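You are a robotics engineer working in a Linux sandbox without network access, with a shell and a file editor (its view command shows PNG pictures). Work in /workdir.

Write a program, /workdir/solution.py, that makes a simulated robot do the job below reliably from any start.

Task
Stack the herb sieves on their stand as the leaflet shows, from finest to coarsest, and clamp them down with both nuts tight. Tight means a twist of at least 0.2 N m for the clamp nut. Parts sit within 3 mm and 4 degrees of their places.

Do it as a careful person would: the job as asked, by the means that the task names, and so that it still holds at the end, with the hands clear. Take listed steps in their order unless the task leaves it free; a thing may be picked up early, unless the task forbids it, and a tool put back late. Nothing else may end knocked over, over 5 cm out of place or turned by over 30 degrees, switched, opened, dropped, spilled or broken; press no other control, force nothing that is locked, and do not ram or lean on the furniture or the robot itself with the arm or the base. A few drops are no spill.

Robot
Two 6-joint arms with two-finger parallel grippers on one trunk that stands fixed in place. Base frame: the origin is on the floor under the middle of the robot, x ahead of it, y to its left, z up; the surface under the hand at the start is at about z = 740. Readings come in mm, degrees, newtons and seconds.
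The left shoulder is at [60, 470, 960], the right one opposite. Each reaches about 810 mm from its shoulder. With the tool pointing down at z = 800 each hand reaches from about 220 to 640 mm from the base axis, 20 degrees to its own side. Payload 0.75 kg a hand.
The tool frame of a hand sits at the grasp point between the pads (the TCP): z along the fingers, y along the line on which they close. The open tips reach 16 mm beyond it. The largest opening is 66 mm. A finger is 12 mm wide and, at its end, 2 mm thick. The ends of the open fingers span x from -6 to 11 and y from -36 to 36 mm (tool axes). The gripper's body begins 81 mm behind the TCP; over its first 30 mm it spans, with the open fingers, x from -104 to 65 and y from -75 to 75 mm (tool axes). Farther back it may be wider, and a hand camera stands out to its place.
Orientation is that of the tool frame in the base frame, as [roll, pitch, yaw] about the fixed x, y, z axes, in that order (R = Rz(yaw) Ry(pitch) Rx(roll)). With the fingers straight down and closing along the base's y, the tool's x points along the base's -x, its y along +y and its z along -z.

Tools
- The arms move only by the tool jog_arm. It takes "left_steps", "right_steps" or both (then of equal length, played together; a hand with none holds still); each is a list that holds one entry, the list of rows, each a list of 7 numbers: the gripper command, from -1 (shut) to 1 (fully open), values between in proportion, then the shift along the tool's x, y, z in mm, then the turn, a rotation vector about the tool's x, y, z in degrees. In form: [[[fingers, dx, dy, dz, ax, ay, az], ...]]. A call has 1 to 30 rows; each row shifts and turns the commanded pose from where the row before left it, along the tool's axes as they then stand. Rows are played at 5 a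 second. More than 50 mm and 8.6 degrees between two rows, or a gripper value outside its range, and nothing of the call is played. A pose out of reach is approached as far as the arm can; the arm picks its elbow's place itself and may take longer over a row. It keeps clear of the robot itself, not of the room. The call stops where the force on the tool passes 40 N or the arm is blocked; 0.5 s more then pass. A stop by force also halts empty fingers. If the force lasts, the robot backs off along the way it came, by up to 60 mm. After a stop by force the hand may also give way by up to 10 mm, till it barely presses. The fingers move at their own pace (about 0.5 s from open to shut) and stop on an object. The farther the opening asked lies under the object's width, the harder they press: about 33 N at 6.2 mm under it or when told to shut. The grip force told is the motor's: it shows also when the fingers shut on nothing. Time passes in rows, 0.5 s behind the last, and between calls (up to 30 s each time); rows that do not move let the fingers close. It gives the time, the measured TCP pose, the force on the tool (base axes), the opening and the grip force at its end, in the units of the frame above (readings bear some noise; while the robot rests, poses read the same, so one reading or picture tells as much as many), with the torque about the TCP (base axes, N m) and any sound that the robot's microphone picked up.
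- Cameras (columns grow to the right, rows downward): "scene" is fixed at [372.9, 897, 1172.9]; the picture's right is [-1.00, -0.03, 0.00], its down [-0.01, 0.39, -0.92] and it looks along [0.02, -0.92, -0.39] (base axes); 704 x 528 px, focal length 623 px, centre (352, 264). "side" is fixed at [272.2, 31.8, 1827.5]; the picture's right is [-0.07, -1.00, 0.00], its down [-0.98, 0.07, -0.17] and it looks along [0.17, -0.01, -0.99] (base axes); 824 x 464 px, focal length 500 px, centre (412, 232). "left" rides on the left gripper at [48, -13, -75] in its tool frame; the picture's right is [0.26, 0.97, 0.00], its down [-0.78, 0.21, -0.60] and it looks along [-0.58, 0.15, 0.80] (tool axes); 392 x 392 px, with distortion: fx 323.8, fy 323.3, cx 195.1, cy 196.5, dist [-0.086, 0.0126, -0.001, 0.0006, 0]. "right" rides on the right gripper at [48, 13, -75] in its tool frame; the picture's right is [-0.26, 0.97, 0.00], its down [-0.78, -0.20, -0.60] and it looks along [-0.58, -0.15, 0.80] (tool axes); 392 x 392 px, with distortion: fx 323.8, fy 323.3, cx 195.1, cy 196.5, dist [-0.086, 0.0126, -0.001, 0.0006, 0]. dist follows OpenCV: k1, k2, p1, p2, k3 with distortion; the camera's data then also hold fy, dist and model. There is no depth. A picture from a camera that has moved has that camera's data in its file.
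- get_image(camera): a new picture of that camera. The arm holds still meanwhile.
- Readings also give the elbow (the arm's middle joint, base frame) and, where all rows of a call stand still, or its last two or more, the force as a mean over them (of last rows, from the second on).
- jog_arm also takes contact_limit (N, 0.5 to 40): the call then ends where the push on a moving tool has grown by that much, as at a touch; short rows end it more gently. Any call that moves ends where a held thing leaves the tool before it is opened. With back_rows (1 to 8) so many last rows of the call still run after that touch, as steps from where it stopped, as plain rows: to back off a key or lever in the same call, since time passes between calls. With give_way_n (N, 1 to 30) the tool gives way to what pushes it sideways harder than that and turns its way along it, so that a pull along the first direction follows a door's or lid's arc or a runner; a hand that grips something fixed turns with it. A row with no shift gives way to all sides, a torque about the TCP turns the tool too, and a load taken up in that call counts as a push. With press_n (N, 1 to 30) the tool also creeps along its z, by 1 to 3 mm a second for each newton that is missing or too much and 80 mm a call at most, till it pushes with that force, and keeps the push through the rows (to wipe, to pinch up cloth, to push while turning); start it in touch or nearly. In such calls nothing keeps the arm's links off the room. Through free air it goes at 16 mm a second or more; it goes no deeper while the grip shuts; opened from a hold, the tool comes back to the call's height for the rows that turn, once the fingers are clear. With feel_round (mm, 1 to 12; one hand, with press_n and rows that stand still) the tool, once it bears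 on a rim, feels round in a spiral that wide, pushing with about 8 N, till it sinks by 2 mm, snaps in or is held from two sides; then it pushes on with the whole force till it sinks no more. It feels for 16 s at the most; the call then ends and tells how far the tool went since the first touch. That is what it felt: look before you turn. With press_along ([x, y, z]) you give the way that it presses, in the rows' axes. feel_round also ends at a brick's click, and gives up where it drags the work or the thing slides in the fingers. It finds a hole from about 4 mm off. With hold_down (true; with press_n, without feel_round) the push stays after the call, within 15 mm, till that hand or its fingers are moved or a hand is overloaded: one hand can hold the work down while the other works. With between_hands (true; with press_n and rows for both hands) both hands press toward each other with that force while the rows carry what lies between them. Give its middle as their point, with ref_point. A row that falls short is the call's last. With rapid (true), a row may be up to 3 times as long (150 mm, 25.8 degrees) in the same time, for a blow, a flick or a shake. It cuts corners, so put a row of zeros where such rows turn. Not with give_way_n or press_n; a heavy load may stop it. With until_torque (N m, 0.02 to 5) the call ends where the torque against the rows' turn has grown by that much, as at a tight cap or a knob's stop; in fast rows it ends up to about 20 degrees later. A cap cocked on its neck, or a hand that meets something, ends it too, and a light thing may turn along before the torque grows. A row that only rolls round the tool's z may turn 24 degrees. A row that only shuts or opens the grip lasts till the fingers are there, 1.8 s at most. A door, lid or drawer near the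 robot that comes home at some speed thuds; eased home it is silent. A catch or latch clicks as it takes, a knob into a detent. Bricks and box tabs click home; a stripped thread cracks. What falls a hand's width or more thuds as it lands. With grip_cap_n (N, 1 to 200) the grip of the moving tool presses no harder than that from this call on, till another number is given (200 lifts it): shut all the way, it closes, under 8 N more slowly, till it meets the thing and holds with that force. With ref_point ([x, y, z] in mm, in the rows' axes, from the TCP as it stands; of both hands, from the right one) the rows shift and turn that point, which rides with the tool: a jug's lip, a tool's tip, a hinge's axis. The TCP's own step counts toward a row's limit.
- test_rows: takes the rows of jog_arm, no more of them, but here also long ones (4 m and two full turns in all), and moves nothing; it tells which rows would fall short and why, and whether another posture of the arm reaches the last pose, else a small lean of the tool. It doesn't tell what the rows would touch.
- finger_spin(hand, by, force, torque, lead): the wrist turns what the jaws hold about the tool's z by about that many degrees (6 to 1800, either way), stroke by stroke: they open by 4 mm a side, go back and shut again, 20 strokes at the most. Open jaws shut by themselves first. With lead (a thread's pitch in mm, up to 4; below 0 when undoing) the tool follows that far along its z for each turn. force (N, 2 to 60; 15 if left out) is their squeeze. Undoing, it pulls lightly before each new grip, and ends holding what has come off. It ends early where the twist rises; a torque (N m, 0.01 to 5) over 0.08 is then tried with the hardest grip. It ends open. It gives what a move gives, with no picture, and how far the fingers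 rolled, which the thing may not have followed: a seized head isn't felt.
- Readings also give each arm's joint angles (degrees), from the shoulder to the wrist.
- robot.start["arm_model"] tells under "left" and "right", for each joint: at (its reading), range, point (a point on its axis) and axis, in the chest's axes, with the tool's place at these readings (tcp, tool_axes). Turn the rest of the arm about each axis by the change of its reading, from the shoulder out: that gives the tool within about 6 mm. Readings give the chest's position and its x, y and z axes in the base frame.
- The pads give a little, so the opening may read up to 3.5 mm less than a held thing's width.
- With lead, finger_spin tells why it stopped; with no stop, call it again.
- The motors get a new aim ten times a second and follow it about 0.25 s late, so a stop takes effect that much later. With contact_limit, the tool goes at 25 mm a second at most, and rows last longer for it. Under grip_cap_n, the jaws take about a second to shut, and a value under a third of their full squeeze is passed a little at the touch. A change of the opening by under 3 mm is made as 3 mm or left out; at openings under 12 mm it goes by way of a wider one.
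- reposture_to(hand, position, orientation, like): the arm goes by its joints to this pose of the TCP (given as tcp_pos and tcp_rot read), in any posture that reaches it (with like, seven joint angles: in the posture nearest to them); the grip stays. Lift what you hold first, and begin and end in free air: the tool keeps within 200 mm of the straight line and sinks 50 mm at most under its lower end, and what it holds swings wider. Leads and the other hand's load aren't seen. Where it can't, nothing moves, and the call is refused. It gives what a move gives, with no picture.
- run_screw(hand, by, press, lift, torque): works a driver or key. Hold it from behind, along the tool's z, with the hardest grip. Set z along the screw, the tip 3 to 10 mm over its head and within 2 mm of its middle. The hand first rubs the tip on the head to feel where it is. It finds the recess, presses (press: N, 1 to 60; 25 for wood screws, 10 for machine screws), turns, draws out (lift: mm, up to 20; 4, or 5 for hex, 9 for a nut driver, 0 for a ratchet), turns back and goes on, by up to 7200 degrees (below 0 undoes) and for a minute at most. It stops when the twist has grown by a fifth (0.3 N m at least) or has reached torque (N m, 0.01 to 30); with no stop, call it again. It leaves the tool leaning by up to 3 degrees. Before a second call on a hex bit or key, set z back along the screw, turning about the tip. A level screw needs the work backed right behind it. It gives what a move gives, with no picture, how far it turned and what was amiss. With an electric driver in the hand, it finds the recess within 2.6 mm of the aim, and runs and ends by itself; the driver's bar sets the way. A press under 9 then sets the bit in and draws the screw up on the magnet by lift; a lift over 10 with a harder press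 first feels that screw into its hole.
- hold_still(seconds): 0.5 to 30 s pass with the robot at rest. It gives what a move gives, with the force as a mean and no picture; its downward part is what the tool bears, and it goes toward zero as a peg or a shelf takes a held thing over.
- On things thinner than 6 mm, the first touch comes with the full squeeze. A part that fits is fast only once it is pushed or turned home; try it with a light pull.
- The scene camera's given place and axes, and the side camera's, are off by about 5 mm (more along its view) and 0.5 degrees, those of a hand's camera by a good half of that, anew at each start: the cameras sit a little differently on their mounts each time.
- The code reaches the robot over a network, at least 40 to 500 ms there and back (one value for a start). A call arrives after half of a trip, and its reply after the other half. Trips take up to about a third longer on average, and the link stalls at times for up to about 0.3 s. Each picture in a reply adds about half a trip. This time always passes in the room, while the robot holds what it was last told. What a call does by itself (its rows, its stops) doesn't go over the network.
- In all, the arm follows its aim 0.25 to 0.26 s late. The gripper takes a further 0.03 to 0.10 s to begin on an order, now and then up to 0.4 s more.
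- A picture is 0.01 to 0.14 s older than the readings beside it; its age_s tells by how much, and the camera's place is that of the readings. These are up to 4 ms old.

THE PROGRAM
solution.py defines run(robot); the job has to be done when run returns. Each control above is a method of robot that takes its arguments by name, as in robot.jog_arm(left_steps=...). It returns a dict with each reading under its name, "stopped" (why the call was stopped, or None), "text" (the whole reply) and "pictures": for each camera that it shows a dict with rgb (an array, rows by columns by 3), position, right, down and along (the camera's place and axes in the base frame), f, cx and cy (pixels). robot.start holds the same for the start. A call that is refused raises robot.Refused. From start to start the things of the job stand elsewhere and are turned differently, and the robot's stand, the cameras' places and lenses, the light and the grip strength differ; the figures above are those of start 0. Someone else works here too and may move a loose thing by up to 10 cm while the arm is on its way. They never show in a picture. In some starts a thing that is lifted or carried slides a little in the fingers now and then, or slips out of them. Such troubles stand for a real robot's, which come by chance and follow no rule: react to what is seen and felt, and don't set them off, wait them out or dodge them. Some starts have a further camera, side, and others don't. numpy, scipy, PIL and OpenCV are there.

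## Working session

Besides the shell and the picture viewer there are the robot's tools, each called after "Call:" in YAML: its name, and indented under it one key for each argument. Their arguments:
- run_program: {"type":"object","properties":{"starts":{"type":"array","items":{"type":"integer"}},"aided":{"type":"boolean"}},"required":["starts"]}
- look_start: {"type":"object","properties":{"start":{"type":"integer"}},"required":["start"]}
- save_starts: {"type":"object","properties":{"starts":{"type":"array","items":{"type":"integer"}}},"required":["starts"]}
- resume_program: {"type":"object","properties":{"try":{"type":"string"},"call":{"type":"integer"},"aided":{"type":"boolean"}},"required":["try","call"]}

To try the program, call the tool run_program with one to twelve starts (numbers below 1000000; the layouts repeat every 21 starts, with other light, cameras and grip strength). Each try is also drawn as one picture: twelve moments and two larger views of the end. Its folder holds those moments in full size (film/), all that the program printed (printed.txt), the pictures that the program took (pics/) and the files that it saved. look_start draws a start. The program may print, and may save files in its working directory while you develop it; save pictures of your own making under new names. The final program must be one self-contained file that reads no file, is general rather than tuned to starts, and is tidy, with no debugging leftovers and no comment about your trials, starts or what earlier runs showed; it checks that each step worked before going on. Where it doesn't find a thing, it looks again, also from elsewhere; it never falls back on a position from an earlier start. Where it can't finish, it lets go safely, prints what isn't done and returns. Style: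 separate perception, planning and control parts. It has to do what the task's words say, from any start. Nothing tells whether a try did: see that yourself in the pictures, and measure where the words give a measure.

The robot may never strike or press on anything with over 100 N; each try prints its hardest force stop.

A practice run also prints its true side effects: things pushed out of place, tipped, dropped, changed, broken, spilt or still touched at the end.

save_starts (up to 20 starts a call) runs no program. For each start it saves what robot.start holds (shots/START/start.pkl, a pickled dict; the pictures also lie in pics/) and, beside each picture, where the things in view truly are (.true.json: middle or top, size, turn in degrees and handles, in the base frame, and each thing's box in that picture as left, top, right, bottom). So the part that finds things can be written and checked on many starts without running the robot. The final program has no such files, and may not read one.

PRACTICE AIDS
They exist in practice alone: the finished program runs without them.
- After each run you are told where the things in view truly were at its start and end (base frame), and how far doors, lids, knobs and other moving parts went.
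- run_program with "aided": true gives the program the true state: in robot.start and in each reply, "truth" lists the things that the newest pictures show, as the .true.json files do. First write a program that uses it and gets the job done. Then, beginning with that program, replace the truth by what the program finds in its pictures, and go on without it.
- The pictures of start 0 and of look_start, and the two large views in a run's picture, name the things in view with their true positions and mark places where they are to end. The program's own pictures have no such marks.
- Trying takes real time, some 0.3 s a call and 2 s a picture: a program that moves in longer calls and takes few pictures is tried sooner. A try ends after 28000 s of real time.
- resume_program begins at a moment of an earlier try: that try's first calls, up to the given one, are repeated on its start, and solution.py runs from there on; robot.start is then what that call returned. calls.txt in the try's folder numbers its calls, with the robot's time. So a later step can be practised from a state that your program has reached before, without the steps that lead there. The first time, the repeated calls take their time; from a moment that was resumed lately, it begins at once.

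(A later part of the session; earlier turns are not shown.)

```bash
cd /workdir && sed -n 1480,1930p solution.py
```

```text
            asked = forward(self.model.nominal_shoulder, joints - self.model.offsets() + self.friction.lead(self.directions))
            step = inverse(self.command) @ asked
            parts = 1 + int(max(np.linalg.norm(step[:3, 3]) / 49, np.linalg.norm(rotation_vector(step)) / 8.5))
            for left in range(parts, 0, -1):
                step = inverse(self.command) @ asked
                step = np.r_[step[:3, 3], rotation_vector(step)] / left
                rows.append(self.row(step))
                self.command = self.command @ nudge(step)
        return rows

    def learn(self, travel):
        """After a move in free air, compares the command with the reading."""
        asked = backward(self.model.nominal_shoulder, self.command)
        self.friction.forget(0.04 + min(0.5, 0.01 * travel))
        if asked is None or np.abs(asked - self.read_joints - self.friction.lead(self.directions)).max() > 3.0:
            self.restart(self.directions)
        else:
            self.friction.learn(asked - self.read_joints, self.directions)

    def restart(self, directions=0.0):
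        """Takes the command from the reading, where the robot has not kept the one that it was given."""
        self.command = forward(self.model.nominal_shoulder, self.read_joints + self.friction.lead(directions))
        self.friction.forget(0.5)

    def line(self, goal):
        """The postures along a straight line from the present pose."""
        start = self.tool()
        count = int(math.dist(start[:3, 3], goal[:3, 3]) / 10) + 2
        return [self.model.nearest(between(start, goal, t)) for t in np.linspace(0, 1, count)[1:]]

    def pulling(self, joints, force):
        """The posture to aim at, so as to be in a given one while the hand exerts a force. The swing joint yields most."""
        lever = (self.model.tool(joints)[:3, 3] - self.model.shoulder()) / 1000
        return joints + np.eye(6)[0] * np.cross(lever, force)[2] / SWING_STIFFNESS

    def correction(self, error, point, tolerances):
        """The joint step that best removes a small error at a point that rides on the tool.

        No joint stops just where it should, so only those are moved that are worth that risk.
        """
        joints, here = self.joints(), self.tool() @ point
        levers = np.array([difference(here, self.model.tool(joints + step) @ point) for step in np.eye(6) * 0.1]).T
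        levers, error = 10 * levers / tolerances[:, None], error / tolerances
        risks = (levers ** 2).sum(0) * (0.05 + 0.12 * self.friction.state[:, 1]) ** 2
        options = []
        for chosen in list(itertools.product((0, 1), repeat=6))[1:]:
            some = levers * chosen
            step = np.linalg.solve(some.T @ some + 0.02 * np.eye(6), some.T @ error)
            options.append((((some @ step - error) ** 2).sum() + risks @ chosen, step))
        return min(options, key=lambda option: option[0])[1]


def paced(paths, speed):
    """For each arm one posture per row along its path, all in step and with a gentle start and end."""
    fine, lengths = {}, {}
    for arm, postures in paths.items():
        corners = [arm.joints(), *postures]
        pieces = np.linspace(0, 1, max(1, 12 // len(postures)) + 1)[1:]
        fine[arm] = np.array([corners[0]] + [a + (b - a) * t for a, b in zip(corners, corners[1:]) for t in pieces])
        tools = [arm.model.tool(joints) for joints in fine[arm]]
        steps = np.array([difference(a, b) for a, b in zip(tools, tools[1:])])
        shifts, turns = np.linalg.norm(steps[:, :3], axis=1), np.linalg.norm(steps[:, 3:], axis=1)
        rows = np.maximum(shifts / speed, turns / min(ROW_TURN, speed / 2))
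        lengths[arm] = np.r_[0, np.cumsum(rows + 1e-6)]
    count = math.ceil(max(length[-1] for length in lengths.values())) + 2
    pace = np.minimum(np.minimum(np.arange(count) + 0.5, count - np.arange(count) - 0.5), 2)
    shares = np.cumsum(pace) / pace.sum()
    return {arm: np.array([np.interp(shares * length[-1], length, joint) for joint in fine[arm].T]).T
            for arm, length in lengths.items()}


class Rig:
    """Both arms and their cameras."""

    def __init__(self, robot):
        self.robot = robot
        self.arms = [Arm(name, robot.start) for name in ("left", "right")]

    def other(self, arm):
        return self.arms[arm is self.arms[0]]

    def call(self, tool, **arguments):
        try:
            reply = getattr(self.robot, tool)(**arguments)
        except self.robot.Refused as refusal:
            for arm in self.arms:
                arm.restart()
            raise Failure(f"a call was refused: {refusal}") from refusal
        for arm in self.arms:
            arm.read(reply)
        return reply

    def play(self, rows):
        """Plays each arm's rows. A stop by force is a failure."""
        count = max(map(len, rows.values()))
        rows = {arm: own + [arm.row()] * (count - len(own)) for arm, own in rows.items()}
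        for first in range(0, count, ROWS_IN_CALL):
            reply = self.call("jog_arm", **{f"{arm.name}_steps": [own[first:first + ROWS_IN_CALL]] for arm, own in rows.items()})
            if reply["stopped"]:
                for arm in rows:
                    arm.restart()
                raise Failure(f"a move was stopped: {reply['stopped']}")

    def step(self, postures, free=True):
        """Goes through one posture per row. Free says that the hands end up touching nothing."""
        starts = {arm: arm.joints() for arm in postures}
        self.play({arm: arm.rows(own) + [arm.row()] for arm, own in postures.items()})
        if free:
            for arm, start in starts.items():
                arm.learn(np.abs(arm.joints() - start).max())

    def move(self, paths, speed=FAST, free=True):
        self.step(paced(paths, speed), free)

    def slide(self, arm, goal, speed=STEADY, free=True):
        self.move({arm: arm.line(goal)}, speed, free)

    def ease(self, arms):
        """Tells the arms to be where they are, so that they stop pulling at what they hold."""
        self.step({arm: [arm.joints()] for arm in arms}, free=False)

    def stir(self, arm, goal, radius, sway, pivot):
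        """Sinks to a goal, circling and swaying about a pivot ever wider, so that a part that bears on an edge finds its hole."""
        start, postures = arm.tool(), []
        for t in np.linspace(0, 1, 29)[1:]:
            aside = radius * t * turn(2, 3 * 360 * t)[:3, 0]
            swayed = shift(*(pivot + aside)) @ turn(2, sway * t * math.sin(4 * math.pi * t)) @ shift(*-pivot)
            postures.append(arm.model.nearest(swayed @ between(start, goal, min(1.0, 2.5 * t))))
        self.step({arm: postures + [arm.model.nearest(goal)]}, free=False)

    def settle(self, arm, goal, point, tolerances, tries=8):
        """Works the tool onto a goal, till a point that rides on it is within the tolerances (shift and turn)."""
        for left in range(tries, -1, -1):
            error = difference(arm.tool() @ point, goal @ point)
            if within(error, tolerances):
                return True
            if left:
                self.step({arm: [arm.joints() + arm.correction(error, point, np.array(tolerances, float))]})
        return False

    def roll(self, arm, angle, pace, centre=0.0, **limit):
        """Turns the wrist clockwise, about a line that lies so far along the pads.

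        Gives the twist that it meets at the end (N m), or None if it was stopped on the way.
        """
        count = math.ceil(abs(angle) / pace) or 1
        rows = [arm.row((0, 0, 0, 0, 0, angle / count))] * count + [arm.row()] * 2
        about = {"ref_point": [centre, 0.0, 0.0]} if centre else {}
        reply = self.call("jog_arm", **{f"{arm.name}_steps": [rows]}, **about, **limit)
        arm.command, arm.play = arm.command @ shift(centre) @ turn(2, angle) @ shift(-centre), None
        if reply["stopped"]:
            arm.restart()
            return None
        return -float(np.dot(reply[f"{arm.name}_wrist_torque"], arm.tool()[:3, 2]))

    def set_fingers(self, arms, opening):
        for arm in arms:
            arm.asked_opening = opening
        self.play({arm: [arm.row()] * 2 for arm in arms})

    def picture(self, arm):
        """A picture from a hand's camera, with the chain that leads to that hand and the fingers' opening."""
        picture = self.robot.get_image(camera=arm.name)["pictures"][arm.name]
        return picture, arm.chain(camera_pose(picture) @ inverse(arm.model.mount[1])), arm.opening

    def view(self, arm, taken=None):
        picture, hand, opening = taken or self.picture(arm)
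        return View(picture, arm.wood, hand, arm.model.mount, opening)


# ---------------------------------------------------------------------------------------------
# The job: looking
# ---------------------------------------------------------------------------------------------

SURVEY = [  # left-hand poses (place, heading, tilt) that look over the table from well above the rods
    ((300, 250, 1080), 0, -10), ((300, 130, 1060), -30, -10), ((400, 200, 1060), -30, 20), ((480, 170, 1030), 60, 10),
    ((420, 330, 1070), 0, 15), ((520, 420, 1020), -70, 20), ((420, 440, 1060), 15, -5), ((300, 470, 1080), 20, -10)]
CLOSE_LOOKS = [  # choices of tilts and swings
    ((0, 10), (-60, -45)), ((35, 45), (30, 45)), ((0, 10), (45, 60)), ((35, 45), (-45, -30)), ((20, 30), (-15, 0, 15))]
REST = ((290, 400, 1020), 0, 10)
SLIDE = (2.5, 0.7, 2.5, 2, 6, 2)  # how a part may sit off its place in the fingers
SLIPS = [(along, 0, out, 0, swung, 0)  # and where to look for it if it has slid farther
         for swung in (0, 9, -9, 20, -20) for out in (0, 5) for along in ((0,) if swung else (0, 3, -3))]
ALIGNED = {  # how exactly a part must hover over its seat (shift and turn)
    "ring": (0.6, 0.6, 1.2, 1.0, 1.0, 6.0), "bar": (0.4, 0.4, 1.2, 0.8, 0.8, 0.3), "nut": (0.4, 0.4, 1.2, 1.2, 1.2, 10.0)}
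HOME = {"ring": 4.5, "bar": 2.4, "nut": 4.0}  # from this height over its seat a part that is let go sinks in by itself
NUT_OPENING, STROKE = 50.0, 300.0
TIGHT = 0.34  # N m as the wrist reads it, of which its own friction makes some 0.05
TIGHT_ENOUGH = (0.3, 0.26)  # where the pads slip before that, at the first and at the last grip
DRAG, LADEN_DRAG = 9.0, 22.0  # N that it takes to slide the stand
TRIES = 8


def mirrored(arm, place, heading, tilt):
    side = arm.model.side
    return tool_pose((place[0], place[1] * side, place[2]), heading * side, tilt)


def above(matrix, height):
    return shift(z=height) @ matrix


def highest(kind, place):
    """How high the edge, or the hole, that is least far in stands in a part's pose."""
    if kind == "bar":
        return place[2, 3] + ROD_OFFSET * abs(place[2, 0])
    return place[2, 3] + (NUT_RADIUS if kind == "nut" else RING_RADIUS) * math.sin(math.radians(lean_of(place)))


def sits_right(kind, seat, place):
    return apart(seat, place) < 3.5 and lean_of(place) < 3 and highest(kind, place) < seat[2, 3] + (2.5 if kind == "bar" else 4)


@contextlib.contextmanager
def on_trial(thing, move):
    """Counts a failure against the move's arm and grip, so that the next plan rather takes others."""
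    try:
        yield
    except Failure:
        thing.failed[move.arm.name, move.grip.tilt, move.grip.side] += 1
        raise


class Job:
    def __init__(self, robot):
        self.rig, self.world = Rig(robot), World()
        self.arms = self.rig.arms
        self.held = {arm: None for arm in self.arms}
        self.home, self.station = None, None  # where the stand was found, and where it is wanted for the work

    def space(self, arm):
        """The room that an arm has to travel in."""
        thing, grip = self.held[arm] or (None, None)
        return Space(self.world, arm.model, self.rig.other(arm).balls(), max(arm.opening, 3), grip and grip.load(), None, thing)

    def work_space(self, arm, touching=()):
        """The room that an arm has to put down what it holds. The other arm can get out of the way."""
        thing, grip = self.held[arm]
        return Space(self.world, arm.model, None, grip.opening, grip.load(), touching, thing)

    def gaze_space(self, arm, others=None):
        """The room that an arm has to look from, with its fingers wide open."""
        return Space(self.world, arm.model, self.rig.other(arm).balls() if others is None else others, WIDE_OPEN)

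    def travel(self, arm, tool):
        """Goes to a tool pose by a clear way. The other arm makes room if it has to, and is free to."""
        goal, other = arm.model.solve(tool), self.rig.other(arm)
        if goal is None:
            raise NoWay(f"the {arm.name} arm cannot reach far enough")
        way = None
        if gap_between(other.balls(), np.vstack(arm.model.balls(goal, WIDE_OPEN))) > 30:
            way = self.space(arm).route(arm.joints(), goal)
        if way is None and (self.held[other] or other.asked_opening != SHUT):
            self.rest(other)
        self.follow(arm, way or self.space(arm).route(arm.joints(), goal))

    def follow(self, arm, way):
        if way is None:
            raise NoWay(f"there is no clear way for the {arm.name} arm")
        for joints in way:
            self.rig.move({arm: [joints]}, FAST * (0.7 if self.held[arm] else 1))

    def rest(self, arm):
        self.follow(arm, self.space(arm).route(arm.joints(), arm.model.solve(mirrored(arm, *REST))))

    def look_from(self, arm, tool):
        """Takes an empty hand, wide open, to a pose to look from. Tells whether there was such a pose, and a way to it."""
        if tool is None:
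            return False
        if arm.asked_opening != WIDE_OPEN:
            self.rig.set_fingers([arm], WIDE_OPEN)
        try:
            self.travel(arm, tool)
        except NoWay:
            return False
        return True

    def survey(self):
        """Looks over the table with both hands, finds the things and calibrates the arms on them."""
        if self.world.things:
            self.clear_hands()
        taken = {arm: [] for arm in self.arms}
        for look in SURVEY:
            self.rig.move({arm: [arm.model.solve(mirrored(arm, *look))] for arm in self.arms})
            for arm in self.arms:
                taken[arm].append(self.rig.picture(arm))
        views, fingers, slacks = [], [], []
        for arm in self.arms:
            arm.wood = wood_colour([self.rig.view(arm, picture) for picture in taken[arm]])
            views += [self.rig.view(arm, picture) for picture in taken[arm]]
            fingers.append(sight_fingers(views[-len(SURVEY):]))
            slacks += arm.model.slacks() + fingers[-1].chain[-1:]
        calibrate(views, slacks, fingers, SIEVES, calibrated=False)
        for closer in (True, False):
            found = calibrate(views, slacks, fingers, SHAPES, calibrated=True)
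            self.world.things = [Thing(kind, place) for kind, place, _ in found]
            self.world.map_table(views)
            if closer:
                views += [view for arm in self.arms for view in self.close_views(arm)]
        doubtful = [thing for thing, (_, _, lead) in zip(self.world.things, found) if lead < 3]
        missing = collections.Counter([*SHAPES, "nut"]) - collections.Counter(kind for kind, _, _ in found)
        for thing in doubtful + [Thing(kind, standing(OPEN_GROUND, 0)) for kind in missing.elements()]:
            self.search(thing)
            self.world.things += [thing] * (thing not in doubtful)
            self.world.map_table(views)

    def close_views(self, arm):
        """Views of the nearest things from low down and from all sides, in postures like those of the work."""
        things = [thing for thing in self.world.things if thing.kind in SIEVES + ("stand",)]
        things.sort(key=lambda thing: np.linalg.norm(thing.place[:3, 3] - [450, 150 * arm.model.side, TABLE]))
        views = []
        for tilts, swings in CLOSE_LOOKS:
            for thing in things[len(views) % 3:][:4]:
                if self.look_from(arm, plan_gaze(self.gaze_space(arm), thing.place[:3, 3] + [0, 0, 20], 210, tilts, swings)):
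                    views.append(self.rig.view(arm))
                    break
        self.rest(arm)
        return views

    def confirm(self, arm, thing):
        """Whether a thing close under the hand is still in its place, which is then known more exactly."""
        slack = Slack(3, 3, 0.7, 0.3, 0.3, 2 * (thing.kind in OBLONG))
        sighting = Sighting(self.rig.view(arm), DETAILS[thing.kind], [thing.place, slack])
        home_in([sighting], [slack], 16)
        if shown_well(sighting):
            thing.place = level(place_of(sighting)) if thing.on_table() else place_of(sighting)
        return shown_well(sighting)

    def spot(self, arm, thing):
        """Looks for a thing anywhere on the table from where the hand is, and notes its place."""
        if thing.kind == "stand" and self.world.stack():
            place = find_stack(self.rig.view(arm), self.seats())
            if place is not None:
                self.world.place_stand(place @ turn(2, 180 * round((yaw_of(thing.place) - yaw_of(place)) / 180)))
            return place is not None
        twins = [other for other in self.world.things if other is not thing and other.kind == thing.kind]
        seen = [sighting for _, sighting in detect(self.rig.view(arm), [thing.kind])
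                if all(apart(place_of(sighting), twin.place) > 20 for twin in twins)]
        if seen:
            thing.place = level(place_of(max(seen, key=Sighting.hits)))
        return bool(seen)

    def search(self, thing):
        """Looks for a thing round its last place, then all over the table."""
        for arm in sorted(self.arms, key=lambda arm: -arm.model.side * thing.place[1, 3]):
            tools = [plan_gaze(self.gaze_space(arm), thing.place[:3, 3], 340, (0, 15, 30), swings)
                     for swings in ((-45, -30), (0,), (30, 45))]
            for tool in tools + [mirrored(arm, *look) for look in SURVEY]:
                if self.look_from(arm, tool) and self.spot(arm, thing):
                    return
        raise Failure(f"the {thing.kind} is not to be found")

    def check_clear(self, arm, place):
        """Looks at a place on the table that is about to be used, in case someone has moved a thing there."""
        if not self.look_from(arm, plan_gaze(self.gaze_space(arm), level(place)[:3, 3], 340, (0, 15, 30))):
            return
        loose = self.world.loose()
        for kind, sighting in detect(self.rig.view(arm), sorted({thing.kind for thing in loose})):
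            gaps = {thing: apart(thing.place, place_of(sighting)) for thing in loose if thing.kind == kind}
            thing = min(gaps, key=gaps.get)
            if 15 < gaps[thing] < 140:
                before = thing.place
                self.search(thing)
                if apart(thing.place, before) > 15:
                    raise Failure(f"the {thing.kind} has moved")

    # -----------------------------------------------------------------------------------------
    # The job: taking and setting down
    # -----------------------------------------------------------------------------------------

    def take(self, thing, move):
        """Grips a thing on the table and lifts it."""
        arm, grip, planned = move.arm, move.grip, thing.place
        self.rig.set_fingers([arm], grip.opening)
        self.travel(arm, off(move.pick, grip.way_down()[-1]))
        if not self.confirm(arm, thing):
            self.search(thing)
            if apart(thing.place, planned) > 6:
                raise Failure(f"the {thing.kind} has moved")
            self.rig.set_fingers([arm], grip.opening)
            self.travel(arm, off(move.pick, grip.way_down()[-1]))
        turned_by = wrap(yaw_of(thing.place) - yaw_of(planned), 180) * (thing.kind == "bar")
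        tool = grip.at(thing.place, yaw_of(move.pick @ inverse(grip.tool)) + turned_by)
        self.rig.slide(arm, above(tool, 22))
        self.rig.settle(arm, above(tool, 22), np.eye(4), (1.5, 1.5, 3, 2, 2, 2), 3)
        self.grasp(arm, thing, grip, tool)
        self.rig.slide(arm, above(tool, LIFT))
        self.check_grip(arm)

    def grasp(self, arm, thing, grip, tool):
        self.rig.slide(arm, tool, SLOW)
        self.rig.settle(arm, tool, np.eye(4), (1.0, 1.0, 1.2, 1.2, 1.2, 1.2), 4)
        self.rig.set_fingers([arm], SHUT)
        self.held[arm] = thing, grip
        self.check_grip(arm)

    def holds(self, arm):
        _, grip = self.held[arm]
        return max(1.0, grip.width - 4) < arm.opening < grip.width + 3

    def check_grip(self, arm):
        if not self.holds(arm):
            raise Failure(f"the {arm.name} hand does not hold the {self.held[arm][0].kind}")

    def in_hand(self, arm):
        """The held part's pose in the tool's frame, as the hand's own camera sees it."""
        (thing, grip), view, slack = self.held[arm], self.rig.view(arm), Slack(*SLIDE)
        sighting = Sighting(view, DETAILS[thing.kind], view.hand + [slack, inverse(grip.tool)])
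        home_in_from(SLIPS, [sighting], [slack])
        return compose(sighting.chain[-2:]) if shown_well(sighting, share=0.6, least=15) else inverse(grip.tool)

    def let_go(self, arm, opening):
        self.rig.set_fingers([arm], opening)
        self.held[arm] = None
        self.rig.slide(arm, above(arm.tool(), 22), SLOW)

    def set_down(self, arm, place):
        """Stands the held thing on the table."""
        thing, grip = self.held[arm]
        cost, tool = grip.best(self.work_space(arm), place, UPWARD)
        if cost == math.inf:
            raise Failure(f"the {thing.kind} cannot be set down there")
        self.travel(arm, above(tool, LIFT))
        self.check_grip(arm)
        thing.place = level(tool @ inverse(grip.tool))
        holding = self.in_hand(arm)
        if arm.model.solve(thing.place @ inverse(holding)) is not None:
            tool = thing.place @ inverse(holding)
        self.rig.slide(arm, above(tool, 8))
        self.rig.settle(arm, above(tool, 8), holding, (3, 3, 1.5, 1.5, 1.5, 5), 3)
        self.rig.slide(arm, above(tool, -1), SLOW, free=False)
        self.let_go(arm, grip.opening)
        self.rig.slide(arm, above(tool, LIFT))

    def put_aside(self, arm):
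        """Stands the held thing on the nearest free spot."""
        thing, grip = self.held[arm]
        self.set_down(arm, plan_spot(self.work_space(arm), thing, grip, arm.tool()))

    # -----------------------------------------------------------------------------------------
    # The job: stacking
    # -----------------------------------------------------------------------------------------

    def post_watcher(self, watcher, target, others, swings=range(-40, 41, 10)):
        """Brings a free hand to where it sees a target from the side, clear of the balls that the other arm will fill."""
        for distance in (190, 220, 260, 320):
            if self.look_from(watcher, plan_gaze(self.gaze_space(watcher, others), target, distance, (30, 38), swings)):
                return
        raise Failure("there is no place from which to watch the stack")

    def seats(self, without=None):
```

```bash
cd /workdir && sed -n 1930,2327p solution.py
```

```text
    def seats(self, without=None):
        return [(thing.kind, thing.seat) for thing in self.world.stack() if thing is not without]

    def watch_stack(self, height):
        """Brings both hands to where they see the stack at a height over the table."""
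        target = transform(self.world.one("stand").place, (0, 0, height))
        for arm in self.arms:
            other_hand = np.array([(*(target + [-back, -90 * arm.model.side, back]), 70) for back in (100, 200)])
            self.post_watcher(arm, target, other_hand)

    def stack_fit(self, arms, without=None):
        """A fit, still to be done, of the stack to new views from these hands."""
        views = [self.rig.view(arm) for arm in arms]
        views = [view.behind(*self.rig.other(arm).finger_hulls()) for arm, view in zip(arms, views)]
        return StackFit(views, self.world.one("stand").place, self.seats(without))

    def sight_stand(self, arms):
        stand, seen = self.world.one("stand"), self.stack_fit(arms)
        stand.lost = not seen.find()
        if stand.lost:
            raise Failure("the stand is not in its place")
        self.world.place_stand(compose(seen.stand))
        return seen

    def sight_held(self, arm, shapes=DETAILS):
        """Fits the stack and the part held over it to new views from both hands."""
        thing, grip = self.held[arm]
        self.check_grip(arm)
        seen, slack = self.stack_fit([arm, self.rig.other(arm)]), Slack(*SLIDE)
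        good = seen.find((thing.kind, shapes[thing.kind], seen.views[0].hand + [slack, inverse(grip.tool)]), slack, SLIPS)
        if not good:
            raise Failure(f"the {thing.kind} does not show over the stand")
        self.world.place_stand(compose(seen.stand))
        return seen

    def aim_tool(self, arm, seen, goal):
        """The tool's pose that brings the held part, as it was just seen, to a goal in the stand's frame."""
        return compose(seen.stand) @ goal @ inverse(seen.place()) @ arm.tool()

    def steer(self, arm, seen, goal, tolerances):
        tool, holding = self.aim_tool(arm, seen, goal), inverse(arm.tool()) @ seen.place()
        if np.linalg.norm(difference(arm.tool(), tool)) > 4:
            self.rig.slide(arm, tool, SLOW)
        self.rig.settle(arm, tool, holding, tolerances)

    def hover(self, arm, goal, tolerances):
        """Steers the held part till the cameras show it at a goal in the stand's frame."""
        seen = self.sight_held(arm)
        for _ in range(3):
            if within(difference(seen.on_stand(), goal), tolerances * 1.6):
                break
            self.steer(arm, seen, goal, tolerances)
            seen = self.sight_held(arm)
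        return seen

    def press_in(self, arm, seen, goal, radius, sway=0.0, pivot=(0, 0, 0)):
        """Lowers the held part to a goal in the stand's frame. What goes onto the rods is stirred meanwhile."""
        tool = self.aim_tool(arm, seen, goal)
        if self.held[arm][0].kind in CLAMP:
            self.rig.stir(arm, tool, radius, sway, transform(seen.place(), pivot))
        else:
            self.rig.slide(arm, tool, SLOW / 2, free=False)

    def insert(self, arm, seat):
        """Lowers the held part, which is just over the stack or partly on it, into its seat."""
        kind = self.held[arm][0].kind
        family = kind if kind in CLAMP else "ring"
        entry, aligned = ENTRIES.get(kind, SKIRT_HEIGHT), np.array(ALIGNED[family])
        seen, depth, swept, trims = self.sight_held(arm), 1.0, True, 0
        for _ in range(11):
            place = seen.on_stand()
            height, yaw = highest(kind, place) - seat[2, 3], yaw_of(place)
            goal = seat @ turn(2, yaw - wrap(yaw, 180) * (kind == "bar"))
            if kind in STACK_ORDER[1:]:  # it keeps within the ring below, as near to the stand's axis as may be
                goal[:2, 3] = 0.35 * seen.on_stand(1)[:2, 3]
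            if height < HOME[family]:
                if family != "ring" or apart(place, seat) < 1.2 + 0.2 * trims or trims == 3:
                    return
                trims += 1
                self.steer(arm, seen, above(goal, 1.5), aligned)
            elif height < entry - 2.5:
                depth -= 0.7
                self.press_in(arm, seen, above(goal, depth), 2.5 if kind == "bar" else 0.5, 1.5 * (kind == "bar"))
            elif kind == "bar" and 2 * (place[2, 3] - seat[2, 3]) - height < entry - 4 and not swept:  # one end is on its rod
                swept = True
                self.press_in(arm, seen, above(goal, entry - 6), 0.8, 3.5, (-ROD_OFFSET * np.sign(place[2, 0]), 0, 0))
            else:
                self.steer(arm, seen, above(goal, entry + 9), aligned * 3)
                seen, swept = self.hover(arm, above(goal, entry + 3), aligned), False
                self.press_in(arm, seen, above(goal, entry - 7), 2.5, 1.5)
            seen = self.sight_held(arm, NESTED)
        raise Failure(f"the {kind} does not go in")

    def sight_part(self, thing, seat, arms, slack):
        """Fits the stack, with a part that lies near a seat on it, to new views. Gives the fit, or None."""
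        seen = self.stack_fit(arms, without=thing)
        good = seen.find((thing.kind, NESTED[thing.kind], seen.stand + [seat, slack]), slack, SLIPS[:1])
        if good:
            self.world.place_stand(compose(seen.stand))
        return seen if good else None

    def spot_on_stack(self, thing, arms):
        """Looks for a part that was let go over its seat. Notes where it lies, and whether it sits right."""
        for loose in (1, 2.5):
            seen = self.sight_part(thing, thing.aim, arms, Slack(*np.array((2, 2, 2.5, 2.5, 2.5, thing.kind == "bar")) * loose))
            if seen:
                thing.place = seen.place()
                thing.seat = thing.aim.copy() if sits_right(thing.kind, thing.aim, seen.on_stand()) else None
                return True
        return False

    def seat_held(self, arm):
        """Inserts the held part, lets it go and looks how it sits. A bar that hangs on the rods is taken again."""
        thing, grip = self.held[arm]
        for left in (2, 1, 0):
            self.insert(arm, thing.aim)
            tool = arm.tool()
            self.let_go(arm, grip.opening - 6)
            thing.place = self.world.one("stand").place @ thing.aim
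            thing.lost = not self.spot_on_stack(thing, [arm, self.rig.other(arm)])
            if not left or thing.lost or thing.seat is not None or thing.kind != "bar":
                return
            self.grasp(arm, thing, grip, tool)

    def make_handy(self, thing, later):
        """Takes a thing to another spot on the table, if it is in the way or will be much easier to mount from there."""
        for _ in range(3):
            move = plan_relay(self.world, later, self.arms, thing)
            if move is None:
                return
            self.check_clear(move.arm, move.drop)
            self.take(thing, move)
            with on_trial(thing, move):
                self.set_down(move.arm, move.drop @ inverse(move.grip.tool))

    def mount(self, thing):
        """Puts one part into its seat on the stand."""
        if thing.seat is not None:
            return
        self.make_handy(thing, self.world)
        move = plan_mounting(self.world, self.arms, thing)
        if move.cost == math.inf:
            raise Failure(f"no hand can bring the {thing.kind} to its place")
        arm, watcher = move.arm, self.rig.other(move.arm)
        self.take(thing, move)
        way = [arm.model.solve(tool) for tool in move.waypoints()]
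        seat = self.world.one("stand").place @ thing.aim
        if thing.kind == "bar":  # only from along the bar does it show whether both holes are over their rods
            self.post_watcher(watcher, transform(seat, (0, 0, ENTRIES["bar"] + 12)), move.balls(), (-20, -10, 0))
        else:
            self.post_watcher(watcher, transform(seat, (0, 0, 12)), move.balls())
        self.sight_stand([watcher])
        self.travel(arm, move.waypoints()[-1])
        self.check_grip(arm)
        with on_trial(thing, move):
            self.rig.move({arm: way[-2::-1]}, STEADY)
            self.seat_held(arm)
            self.rig.move({arm: way[1:]}, STEADY)
            if thing.seat is None:
                raise Failure(f"the {thing.kind} does not sit right")

    def stack_part(self, kind):
        self.mount(self.world.one(kind))

    # -----------------------------------------------------------------------------------------
    # The job: moving the stand
    # -----------------------------------------------------------------------------------------

    @contextlib.contextmanager
    def rods_held(self, grips):
        """Keeps each of these hands shut on its own rod. Grips are tool poses in the stand's frame."""
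        stand = self.world.one("stand")
        self.rig.set_fingers(list(grips), ROD_OPENING)
        for arm, grip in grips.items():
            self.travel(arm, off(stand.place @ grip, ROD_WAY))
        self.sight_stand(list(grips))
        try:
            for arm, grip in grips.items():
                self.rig.slide(arm, stand.place @ grip, SLOW)
                self.rig.settle(arm, stand.place @ grip, np.eye(4), (1.0, 1.0, 2, 1.5, 1.5, 1.5), 4)
            self.rig.set_fingers(list(grips), SHUT)
            if not all(ROD_RADIUS < arm.opening < 3 * ROD_RADIUS for arm in grips):
                raise Failure("a hand missed its rod")
            yield
        finally:
            self.rig.ease(grips)
            self.rig.set_fingers(list(grips), ROD_OPENING)
            self.rig.move({arm: arm.line(off(arm.tool(), ROD_WAY)) for arm in grips}, SLOW)

    def draw(self, place):
        """Slides the stand, whose rods both hands hold, to a place. It counts as lost till it is seen again."""
        stand = self.world.one("stand")
        grips = {arm: inverse(stand.place) @ arm.tool() for arm in self.arms}
        pull = unit(place[:3, 3] - stand.place[:3, 3]) * (LADEN_DRAG if self.world.stack() else DRAG) / 2
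        paths = {arm: [arm.pulling(joints, pull) for joints in arm.line(above(place, 2) @ grips[arm])] for arm in self.arms}
        self.home, stand.lost = stand.place if self.home is None else self.home, True
        try:
            self.rig.move(paths, SLOW, free=False)
        finally:
            self.world.place_stand(stand_between(grips, stand.place))

    def haul(self, goal, near):
        """Draws the stand over the table with a hand on each rod, till it is about so near to a goal (mm)."""
        for leeway in (1, 1, 1.25, 1.5, 1.75):
            if within(difference(self.world.one("stand").place, goal), np.array((1, 1, 1, 1, 1, 0.6)) * near * leeway):
                return
            place, grips = plan_haul(self.world, self.arms, goal)
            with self.rods_held(grips):
                self.draw(place)
            self.sight_stand(self.arms)
        raise Failure("the stand does not follow the hands")

    def nuts(self):
        """For each arm the nut that goes onto the rod on its side."""
        nuts = sorted((thing for thing in self.world.things if thing.kind == "nut"), key=lambda nut: -nut.place[1, 3])
        rods = {arm: own_rod(arm, self.world.one("stand").place) for arm in self.arms}
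        if nuts[0].aim is None:
            for rod, nut in zip(rods.values(), nuts):
                nut.aim = above(rod, LEVELS["nut"])
        return {arm: min(nuts, key=lambda nut: apart(nut.aim, rod)) for arm, rod in rods.items()}

    def bring_near(self):
        """Clears the way and draws the stand to where the hands reach over its rods."""
        stand = self.world.one("stand")
        station = standing(*STATION, yaw=90 * np.sign(stand.place[1, 0]))
        self.world.keep_clear = [Thing("stand", place) for place in track(stand.place, station)]
        self.nuts()
        for thing in sorted(self.world.loose(), key=lambda thing: -len(thing.posts())):
            if thing.kind in CLAMP or in_the_way(self.world, thing) or apart(thing.place, station) < PLATE_LENGTH:
                self.make_handy(thing, self.world.with_stand_at(station, thing))
                if in_the_way(self.world, thing):
                    raise Failure(f"the {thing.kind} cannot be moved out of the way")
        for arm in self.arms:
            self.check_clear(arm, between(station, stand.place, 0.25) @ own_rod(arm, station))
        self.haul(station, 8)
        self.world.keep_clear, self.station = [], station

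    def put_back(self):
        self.station = None
        if self.home is not None:
            self.haul(self.home, 20)

    # -----------------------------------------------------------------------------------------
    # The job: the nuts
    # -----------------------------------------------------------------------------------------

    def mount_nut(self, arm):
        self.mount(self.nuts()[arm])

    def grip_nut(self, arm, nut, spin, centre):
        """Turns the open hand back to a spin of its wrist and shuts it on a nut. Gives the level at which the nut shows."""
        self.rig.set_fingers([arm], NUT_OPENING)
        self.rig.roll(arm, spin - arm.read_joints[5], 23)
        seen = self.sight_part(nut, nut.seat, [arm, self.rig.other(arm)], Slack(0.3, 0.3, 2, 0.5, 0.5, 0))
        if not seen:
            raise Failure("a nut does not show on its rod")
        tool = over_nut(seen.place(), yaw_of(arm.tool() @ TOOL_DOWN), centre) @ inverse(compose(seen.views[0].hand)) @ arm.tool()
        if np.linalg.norm(difference(arm.tool(), tool)) > 4:
            self.rig.slide(arm, tool, SLOW)
        self.rig.settle(arm, tool, np.eye(4), (0.5, 0.5, 0.8, 1, 1, 10), 5)
        self.rig.set_fingers([arm], SHUT)
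        if abs(arm.opening - 2 * NUT_RADIUS) > 3:
            raise Failure("a hand missed its nut")
        return seen.on_stand()[2, 3]

    def run_down(self, arm, nut):
        """Spins a nut down its thread in long strokes, till it is about to meet the bar."""
        for _ in range(14):
            if nut.seat[2, 3] < NUT_DOWN + 0.1:
                return
            height = max(nut.seat[2, 3], self.grip_nut(arm, nut, -STROKE / 2, 0.0) - 3.5)
            start = arm.read_joints[5]
            twist = self.rig.roll(arm, min(STROKE, (height - NUT_DOWN) / THREAD_PITCH * 360), 20, until_torque=0.22)
            height -= (arm.read_joints[5] - start) / 360 * THREAD_PITCH
            nut.seat[2, 3] = NUT_DOWN if twist is None and height < NUT_DOWN + 2 else height
        raise Failure("a nut does not run down its thread")

    def tighten(self, arm, nut):
        """Turns a nut on in small steps, till the wrist feels enough twist. Takes a new grip where the pads slip."""
        felt = []
        for enough in np.linspace(*TIGHT_ENOUGH, 10):
            if self.grip_nut(arm, nut, -60, PAD_MIDDLE) > NUT_DOWN + 6:
                nut.seat[2, 3] += 4
                raise Failure("a nut is not down on the bar")
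            start, twists = arm.tool() @ shift(PAD_MIDDLE), [0.0]
            while arm.read_joints[5] < 120 and len(twists) < 20 and apart(arm.tool() @ shift(PAD_MIDDLE), start) < 2.5:
                twist = self.rig.roll(arm, 20 if twists[-1] < 0.13 else 10 if twists[-1] < 0.22 else 5, 6, PAD_MIDDLE)
                if twist is None or twist < max(twists) - 0.12:
                    break
                twists.append(twist)
                if np.mean(twists[-2:]) >= TIGHT:
                    return
            felt += twists
            if sum(twist >= enough for twist in felt) >= 4:
                return
        raise Failure("a nut does not come tight")

    def screw(self, arm, tight):
        """Runs a nut down, and tightens it if asked, while the other hand holds the stand still."""
        nut, other = self.nuts()[arm], self.rig.other(arm)
        grip = plan_rod_grip(self.world, other, [self.world.one("stand").place])
        if grip is None:
            raise Failure("no hand can hold the stand still")
        with self.rods_held({other: grip}):
            self.rig.set_fingers([arm], NUT_OPENING)
            self.travel(arm, above(over_nut(nut.place, bearing(nut.place[:3, 3] - arm.model.shoulder()) + STROKE / 2), 30))
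            try:
                self.run_down(arm, nut)
                if tight:
                    self.tighten(arm, nut)
            finally:
                self.rig.set_fingers([arm], NUT_OPENING)
                self.rig.slide(arm, above(arm.tool(), 40))

    # -----------------------------------------------------------------------------------------
    # The job: its steps, and going on after a mishap
    # -----------------------------------------------------------------------------------------

    def inspect(self):
        """Looks whether every part is still in its seat."""
        self.watch_stack(LEVELS["orange"])
        seen = self.sight_stand(self.arms)
        if not all(sits_right(kind, seat, seen.on_stand(index)) for index, (kind, seat) in enumerate(self.seats())):
            raise Failure("the stack does not look right")

    def clear_hands(self):
        for arm in self.arms:
            self.rest(arm)

    def steps(self):
        """The job's steps, each as its name, what does it and that one's arguments."""
        left, right = self.arms
        return [("find the parts", self.survey), ("draw the stand near", self.bring_near),
                *((f"stack the {kind}" + " sieve" * (kind in SIEVES), self.stack_part, kind) for kind in STACK_ORDER),
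                ("fit the bar", self.stack_part, "bar"),
                ("fit the left nut", self.mount_nut, left), ("fit the right nut", self.mount_nut, right),
                ("run the left nut down", self.screw, left, False),  # before the other is tightened, or the bar would tilt
                ("tighten the right nut", self.screw, right, True), ("tighten the left nut", self.screw, left, True),
                ("put the stand back", self.put_back), ("check the stack", self.inspect),
                ("take the hands away", self.clear_hands)]

    def free_hands(self):
        """Sets down what the hands still hold, and marks as lost what has slipped out of them."""
        for arm in self.arms:
            if self.held[arm] and self.holds(arm):
                thing, grip = self.held[arm]
                place, clear = arm.tool() @ inverse(grip.tool), TABLE + LIFT
                if apart(place, self.world.one("stand").place) < ROD_OFFSET + NUT_RADIUS:
                    clear = TABLE + thing.aim[2, 3] + ENTRIES.get(thing.kind, SKIRT_HEIGHT) + 16
                self.rig.slide(arm, above(arm.tool(), max(0.0, clear - place[2, 3])), SLOW)
                self.put_aside(arm)
            elif self.held[arm]:
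                thing, grip = self.held[arm]
                thing.place, thing.lost, self.held[arm] = level(arm.tool() @ inverse(grip.tool)), True, None
                self.rig.set_fingers([arm], grip.opening)

    def recover(self):
        """Frees both hands, finds again what was lost, and fetches the stand if it has been moved."""
        self.free_hands()
        for thing in self.world.things:
            if thing.lost:
                if thing.aim is not None and apart(thing.place, self.world.one("stand").place) < 100:
                    self.watch_stack(thing.aim[2, 3] + 12)
                    thing.lost = not self.spot_on_stack(thing, self.arms)
                if thing.lost:
                    self.search(thing)
                thing.lost = False
        if self.station is not None and apart(self.world.one("stand").place, self.station) > 25:
            self.bring_near()

    def persist(self, step, *arguments):
        """Does a step, and after a mishap tidies up and tries it again."""
        for left in range(TRIES, 0, -1):
            try:
                self.recover()
                return step(*arguments)
            except Failure as failure:
                if left == 1:
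                    raise
                print(f"Trying again, because {failure}.")

    def give_up(self):
        for step in (self.free_hands, self.put_back, self.clear_hands):
            with contextlib.suppress(Failure):
                step()


def run(robot):
    job = Job(robot)
    steps = job.steps()
    for count, (_, *step) in enumerate(steps):
        try:
            job.persist(*step)
        except Failure as failure:
            job.give_up()
            print(f"Stopped because {failure}. Not done: {', '.join(name for name, *_ in steps[count:])}.")
            return
    print("The sieves are stacked and clamped.")
```

```bash
cd /workdir && ls runs | tail -20 && ls dev && d=$(ls -d runs/*111*) && echo $d && ls $d | head && cat $d/printed.txt && ls $d/pics | sed -n 1,12p && cat dev/final.sh dev/build.sh dev/resume.sh dev/ed.py
```

```text
035_start41
036_start24
036_start26
036_start44
036_start46
037_start46
038_start100
038_start101
038_start102
038_start103
038_start104
038_start105
039_start106
039_start107
039_start108
039_start109
039_start110
039_start111
039_start112
039_start113
a1.py
a2.py
a3.py
a4.py
a5.py
base.py
build.sh
cam.py
d10.py
d11.py
d12.py
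d13.py
d6.py
d7.py
d8.py
d9.py
data.py
drop.py
dry.py
e.py
e1.py
e2.py
e3.py
e4.py
e5.py
e6.py
ed.py
ends.py
errs.py
f1.py
fd.py
final.sh
final_v1.txt
g1.py
h1.py
h2.py
k1.py
lib.py
mock.py
mont.py
n1.py
n2.py
n3.py
n4.py
off.py
q1.py
replay.py
resume.sh
rl.py
s1.py
s2.py
s3.py
s4.py
see.py
stop.py
sv.py
t1.py
t2.py
t3.py
t4.py
t5.py
t6.py
truth.py
wrap.py
x1.py
x2.py
x3.py
x4.py
x5.py
z1.py
z2.py
z3.py
z4.py
z5.py
z6.py
z7.py
z8.py
runs/039_start111
calls.txt
film
film.png
pics
printed.txt
solution.py
Trying again, because the bar has moved.
Trying again, because the bar has moved.
Trying again, because the bar has moved.
The sieves are stacked and clamped.
000_left.json
000_left.png
000_right.json
000_right.png
000_scene.json
000_scene.png
000_side.json
000_side.png
002_left.json
002_left.png
003_right.json
003_right.png
#!/bin/bash
# final.sh: the parts without the development hooks
cd /workdir; python3 - <<'P'
import glob,re
s='\n\n'.join(open(f).read().strip('\n')+'\n' for f in sorted(glob.glob('src/p*.py')))
s=re.sub(r'(?m)^ +(note|report)\(.*\n','',s)
s=s.replace('job = begin(robot)','job = Job(robot)').replace('        if count < job.done: continue\n','').replace('        job.done = count + 1; checkpoint(job)\n','')
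open('solution.py','w').write(s)
P
#!/bin/bash
# build.sh [extra files]: parts + extras + dev wrapper
cd /workdir; ( for f in src/p*.py "$@" dev/wrap.py; do cat $f; echo; done ) > solution.py
#!/bin/bash
# resume.sh RUN:CALL ... [extra files]: build with those checkpoints
cd /workdir; python3 - "$@" <<'P'
import sys,pickle,base64,subprocess
R={}
def key(o): return tuple(o['left_tcp_pos']) if 'left_tcp_pos' in o else tuple(map(float,list(o['pictures'].values())[0]['position']))
for a in sys.argv[1:]:
    if ':' in a:
        run,c=a.split(':'); log=pickle.load(open(f'runs/{run}/log.pkl','rb'))
        R[tuple(next(o for _,_,o in log[int(c)::-1] if 'left_tcp_pos' in o)['left_tcp_pos'])]=base64.b64encode(open(f'runs/{run}/cp{int(c):04d}.bin','rb').read()).decode()
open('/tmp/resume.py','w').write('RESUME='+repr(R)+'\n'); print(list(R))
subprocess.run(['dev/build.sh','/tmp/resume.py']+[a for a in sys.argv[1:] if ':' not in a])
P
wc -c solution.py
def sub(p,a,b):
    p='/workdir/src/'+{0:'p0_head',1:'p1_see',2:'p2_plan',3:'p3_control',4:'p4_job'}[p]+'.py'
    s=open(p).read(); assert s.count(a)==1,(p,a,s.count(a)); open(p,'w').write(s.replace(a,b))
def between(p,a,z,b):
    p='/workdir/src/'+{0:'p0_head',1:'p1_see',2:'p2_plan',3:'p3_control',4:'p4_job'}[p]+'.py'
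    s=open(p).read(); assert s.count(a)==1,(p,a,s.count(a)); i=s.index(a); j=s.index(z,i) if z else len(s); open(p,'w').write(s[:i]+b+s[j:])
```

```bash
cd /workdir && ls runs/039_start111/pics | grep png | sed -n 1,200p | tr '\n' ' '; echo; sed -n 150,200p runs/039_start111/calls.txt | cut -c1-160; cat runs/039_start111/pics/163_*.json | head -50; cat dev/lib.py dev/mont.py; ls -la runs/038_start100 runs/039_start113 --time-style=full-iso
```

```text
000_left.png 000_right.png 000_scene.png 000_side.png 002_left.png 003_right.png 006_left.png 007_right.png 009_left.png 010_right.png 013_left.png 014_right.png 016_left.png 017_right.png 020_left.png 021_right.png 023_left.png 024_right.png 027_left.png 028_right.png 031_left.png 033_left.png 036_left.png 038_left.png 041_left.png 045_right.png 047_right.png 050_right.png 054_right.png 057_right.png 062_right.png 065_right.png 075_right.png 086_right.png 089_right.png 100_right.png 111_right.png 116_right.png 127_right.png 136_left.png 139_left.png 148_left.png 158_left.png 163_right.png 165_right.png 167_left.png 170_right.png 172_right.png 174_left.png 176_right.png 178_right.png 181_right.png 183_left.png 185_right.png 191_left.png 192_right.png 207_left.png 208_right.png 214_left.png 215_right.png 225_left.png 226_right.png 229_right.png 241_left.png 246_right.png 247_left.png 250_right.png 251_left.png 253_right.png 254_left.png 256_right.png 257_left.png 260_right.png 261_left.png 267_right.png 275_left.png 279_right.png 280_left.png 283_right.png 284_left.png 288_right.png 289_left.png 293_right.png 294_left.png 298_right.png 299_left.png 301_right.png 302_left.png 306_right.png 307_left.png 312_left.png 319_right.png 324_left.png 325_right.png 327_left.png 328_right.png 334_left.png 335_right.png 337_left.png 338_right.png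 340_left.png 341_right.png 345_left.png 346_right.png 348_left.png 349_right.png 353_left.png 354_right.png 357_left.png 358_right.png 362_right.png 372_left.png 376_right.png 377_left.png 379_right.png 380_left.png 391_right.png 392_left.png 394_right.png 395_left.png 397_right.png 398_left.png 401_right.png 402_left.png 407_left.png 415_right.png 421_left.png 422_right.png 425_left.png 426_right.png 430_left.png 431_right.png 433_left.png 434_right.png 437_left.png 438_right.png 442_right.png 452_left.png 457_right.png 458_left.png 460_right.png 461_left.png 463_right.png 464_left.png 467_right.png 468_left.png 472_right.png 473_left.png 475_right.png 476_left.png 480_right.png 481_left.png 484_right.png 485_left.png 490_right.png 502_left.png 506_right.png 507_left.png 509_right.png 510_left.png 515_right.png 516_left.png 518_right.png 519_left.png 523_right.png 524_left.png 527_right.png 528_left.png 534_right.png 541_left.png 545_right.png 546_left.png 549_right.png 550_left.png 553_right.png 554_left.png 557_right.png 558_left.png 560_right.png 561_left.png 564_right.png 565_left.png 570_right.png 576_left.png 580_right.png 581_left.png 583_right.png 584_left.png 594_right.png 595_left.png 604_right.png 605_left.png 614_right.png 615_left.png 617_right.png 618_left.png 620_right.png 621_left.png 624_right.png 625_left.png 
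150 288.1 s jog_arm
151 288.2 s get_image
152 291.1 s jog_arm
153 291.2 s get_image
154 293.8 s jog_arm
155 294.0 s get_image
156 296.3 s jog_arm
157 299.4 s jog_arm
158 303.9 s jog_arm
159 306.0 s jog_arm
160 306.2 s get_image
161 306.5 s get_image
162 310.4 s jog_arm
163 311.5 s jog_arm
164 312.6 s jog_arm
165 315.9 s jog_arm
166 317.0 s jog_arm
167 318.3 s jog_arm
168 319.4 s jog_arm
169 320.7 s jog_arm
170 327.5 s jog_arm
171 328.8 s jog_arm
172 329.9 s jog_arm
173 331.6 s jog_arm
174 334.9 s jog_arm
175 335.1 s get_image
176 335.4 s get_image
177 337.0 s jog_arm
178 342.5 s jog_arm
179 344.5 s jog_arm
180 345.9 s jog_arm
181 346.1 s get_image
182 346.5 s get_image
183 349.8 s jog_arm
184 353.1 s jog_arm
185 354.2 s jog_arm
186 355.5 s jog_arm
187 359.3 s jog_arm
188 360.4 s jog_arm
189 361.7 s jog_arm
190 365.0 s jog_arm
191 365.2 s get_image
192 365.5 s get_image
193 367.4 s jog_arm
194 370.8 s jog_arm
195 370.9 s get_image
196 373.2 s jog_arm
197 375.3 s jog_arm
198 376.4 s jog_arm
199 377.5 s jog_arm
200 378.6 s jog_arm
{"position": [234.3, -234.9, 1002.6], "right": [-0.4689, 0.8782, 0.0941], "down": [0.6047, 0.2416, 0.7588], "along": [0.6437, 0.4127, -0.6444], "f": 323.8, "cx": 195.1, "cy": 196.5, "fy": 323.3, "dist": [-0.086, 0.0126, -0.001, 0.0006, 0], "model": "radial", "age_s": 0.031}import glob,pickle,sys,os,json
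for _f in sorted(glob.glob('/workdir/src/p*.py')): exec(compile(open(_f).read(),_f,'exec'))
np.set_printoptions(precision=2,suppress=True,linewidth=200)
from mont import montage
def draw(view,sightings,scale=2,edges=False):
    im=cv2.resize(view.rgb[...,::-1],None,fx=scale,fy=scale,interpolation=cv2.INTER_CUBIC)
    dot=lambda u,c:cv2.circle(im,tuple(int(v) for v in np.clip((u+.5)*scale-.5,-1e4,1e4)*16),12,c,-1,cv2.LINE_AA,4)
    for s in sightings:
        if s.view.rgb is not view.rgb: continue
        for P,uv,n,cls in s.outline():
            for u in uv: dot(u,(255,255,0))
        if edges and len(s.points):
            for u in s.edges: dot(u,(255,0,255))
    return im
def rpy(a): return turn(2,a[2])@turn(1,a[1])@turn(0,a[0])
import sys, cv2, numpy as np
def montage(ims, cols, out, scale=1.0):
    ims=[cv2.imread(i) if isinstance(i,str) else i for i in ims]
    ims=[cv2.resize(i,None,fx=scale,fy=scale,interpolation=cv2.INTER_AREA if scale<1 else cv2.INTER_CUBIC) for i in ims]
    h=max(i.shape[0] for i in ims); w=max(i.shape[1] for i in ims)
    rows=(len(ims)+cols-1)//cols
    M=np.zeros((rows*h,cols*w,3),np.uint8)
    for k,i in enumerate(ims):
        r,c=divmod(k,cols); M[r*h:r*h+i.shape[0],c*w:c*w+i.shape[1]]=i
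    cv2.imwrite(out,M)
if __name__=='__main__':
    montage(sys.argv[4:],int(sys.argv[2]),sys.argv[1],float(sys.argv[3]))
runs/038_start100:
total 1312
drwxr-xr-x   4 agent agent    4096 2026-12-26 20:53:56.589861858 +0000 .
drwxr-xr-x 104 agent agent    4096 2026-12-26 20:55:41.681857138 +0000 ..
-rw-r--r--   1 agent agent   18818 1970-01-01 00:00:00.000000000 +0000 calls.txt
drwxr-xr-x   2 agent agent    4096 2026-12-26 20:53:56.489861862 +0000 film
-rw-r--r--   1 agent agent 1163534 1970-01-01 00:00:00.000000000 +0000 film.png
drwxr-xr-x   2 agent agent   20480 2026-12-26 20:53:12.122156175 +0000 pics
-rw-r--r--   1 agent agent      80 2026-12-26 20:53:17.501863613 +0000 printed.txt
-rw-r--r--   1 agent agent  116917 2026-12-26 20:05:44.008690241 +0000 solution.py

runs/039_start113:
total 1312
drwxr-xr-x   4 agent agent    4096 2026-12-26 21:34:29.729752588 +0000 .
drwxr-xr-x 104 agent agent    4096 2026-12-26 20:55:41.681857138 +0000 ..
-rw-r--r--   1 agent agent   17055 1970-01-01 00:00:00.000000000 +0000 calls.txt
drwxr-xr-x   2 agent agent    4096 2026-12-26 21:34:29.661752591 +0000 film
-rw-r--r--   1 agent agent 1167176 1970-01-01 00:00:00.000000000 +0000 film.png
drwxr-xr-x   2 agent agent   20480 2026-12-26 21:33:40.018743261 +0000 pics
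-rw-r--r--   1 agent agent      36 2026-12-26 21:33:45.109754592 +0000 printed.txt
-rw-r--r--   1 agent agent  116917 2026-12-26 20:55:37.976340969 +0000 solution.py
```

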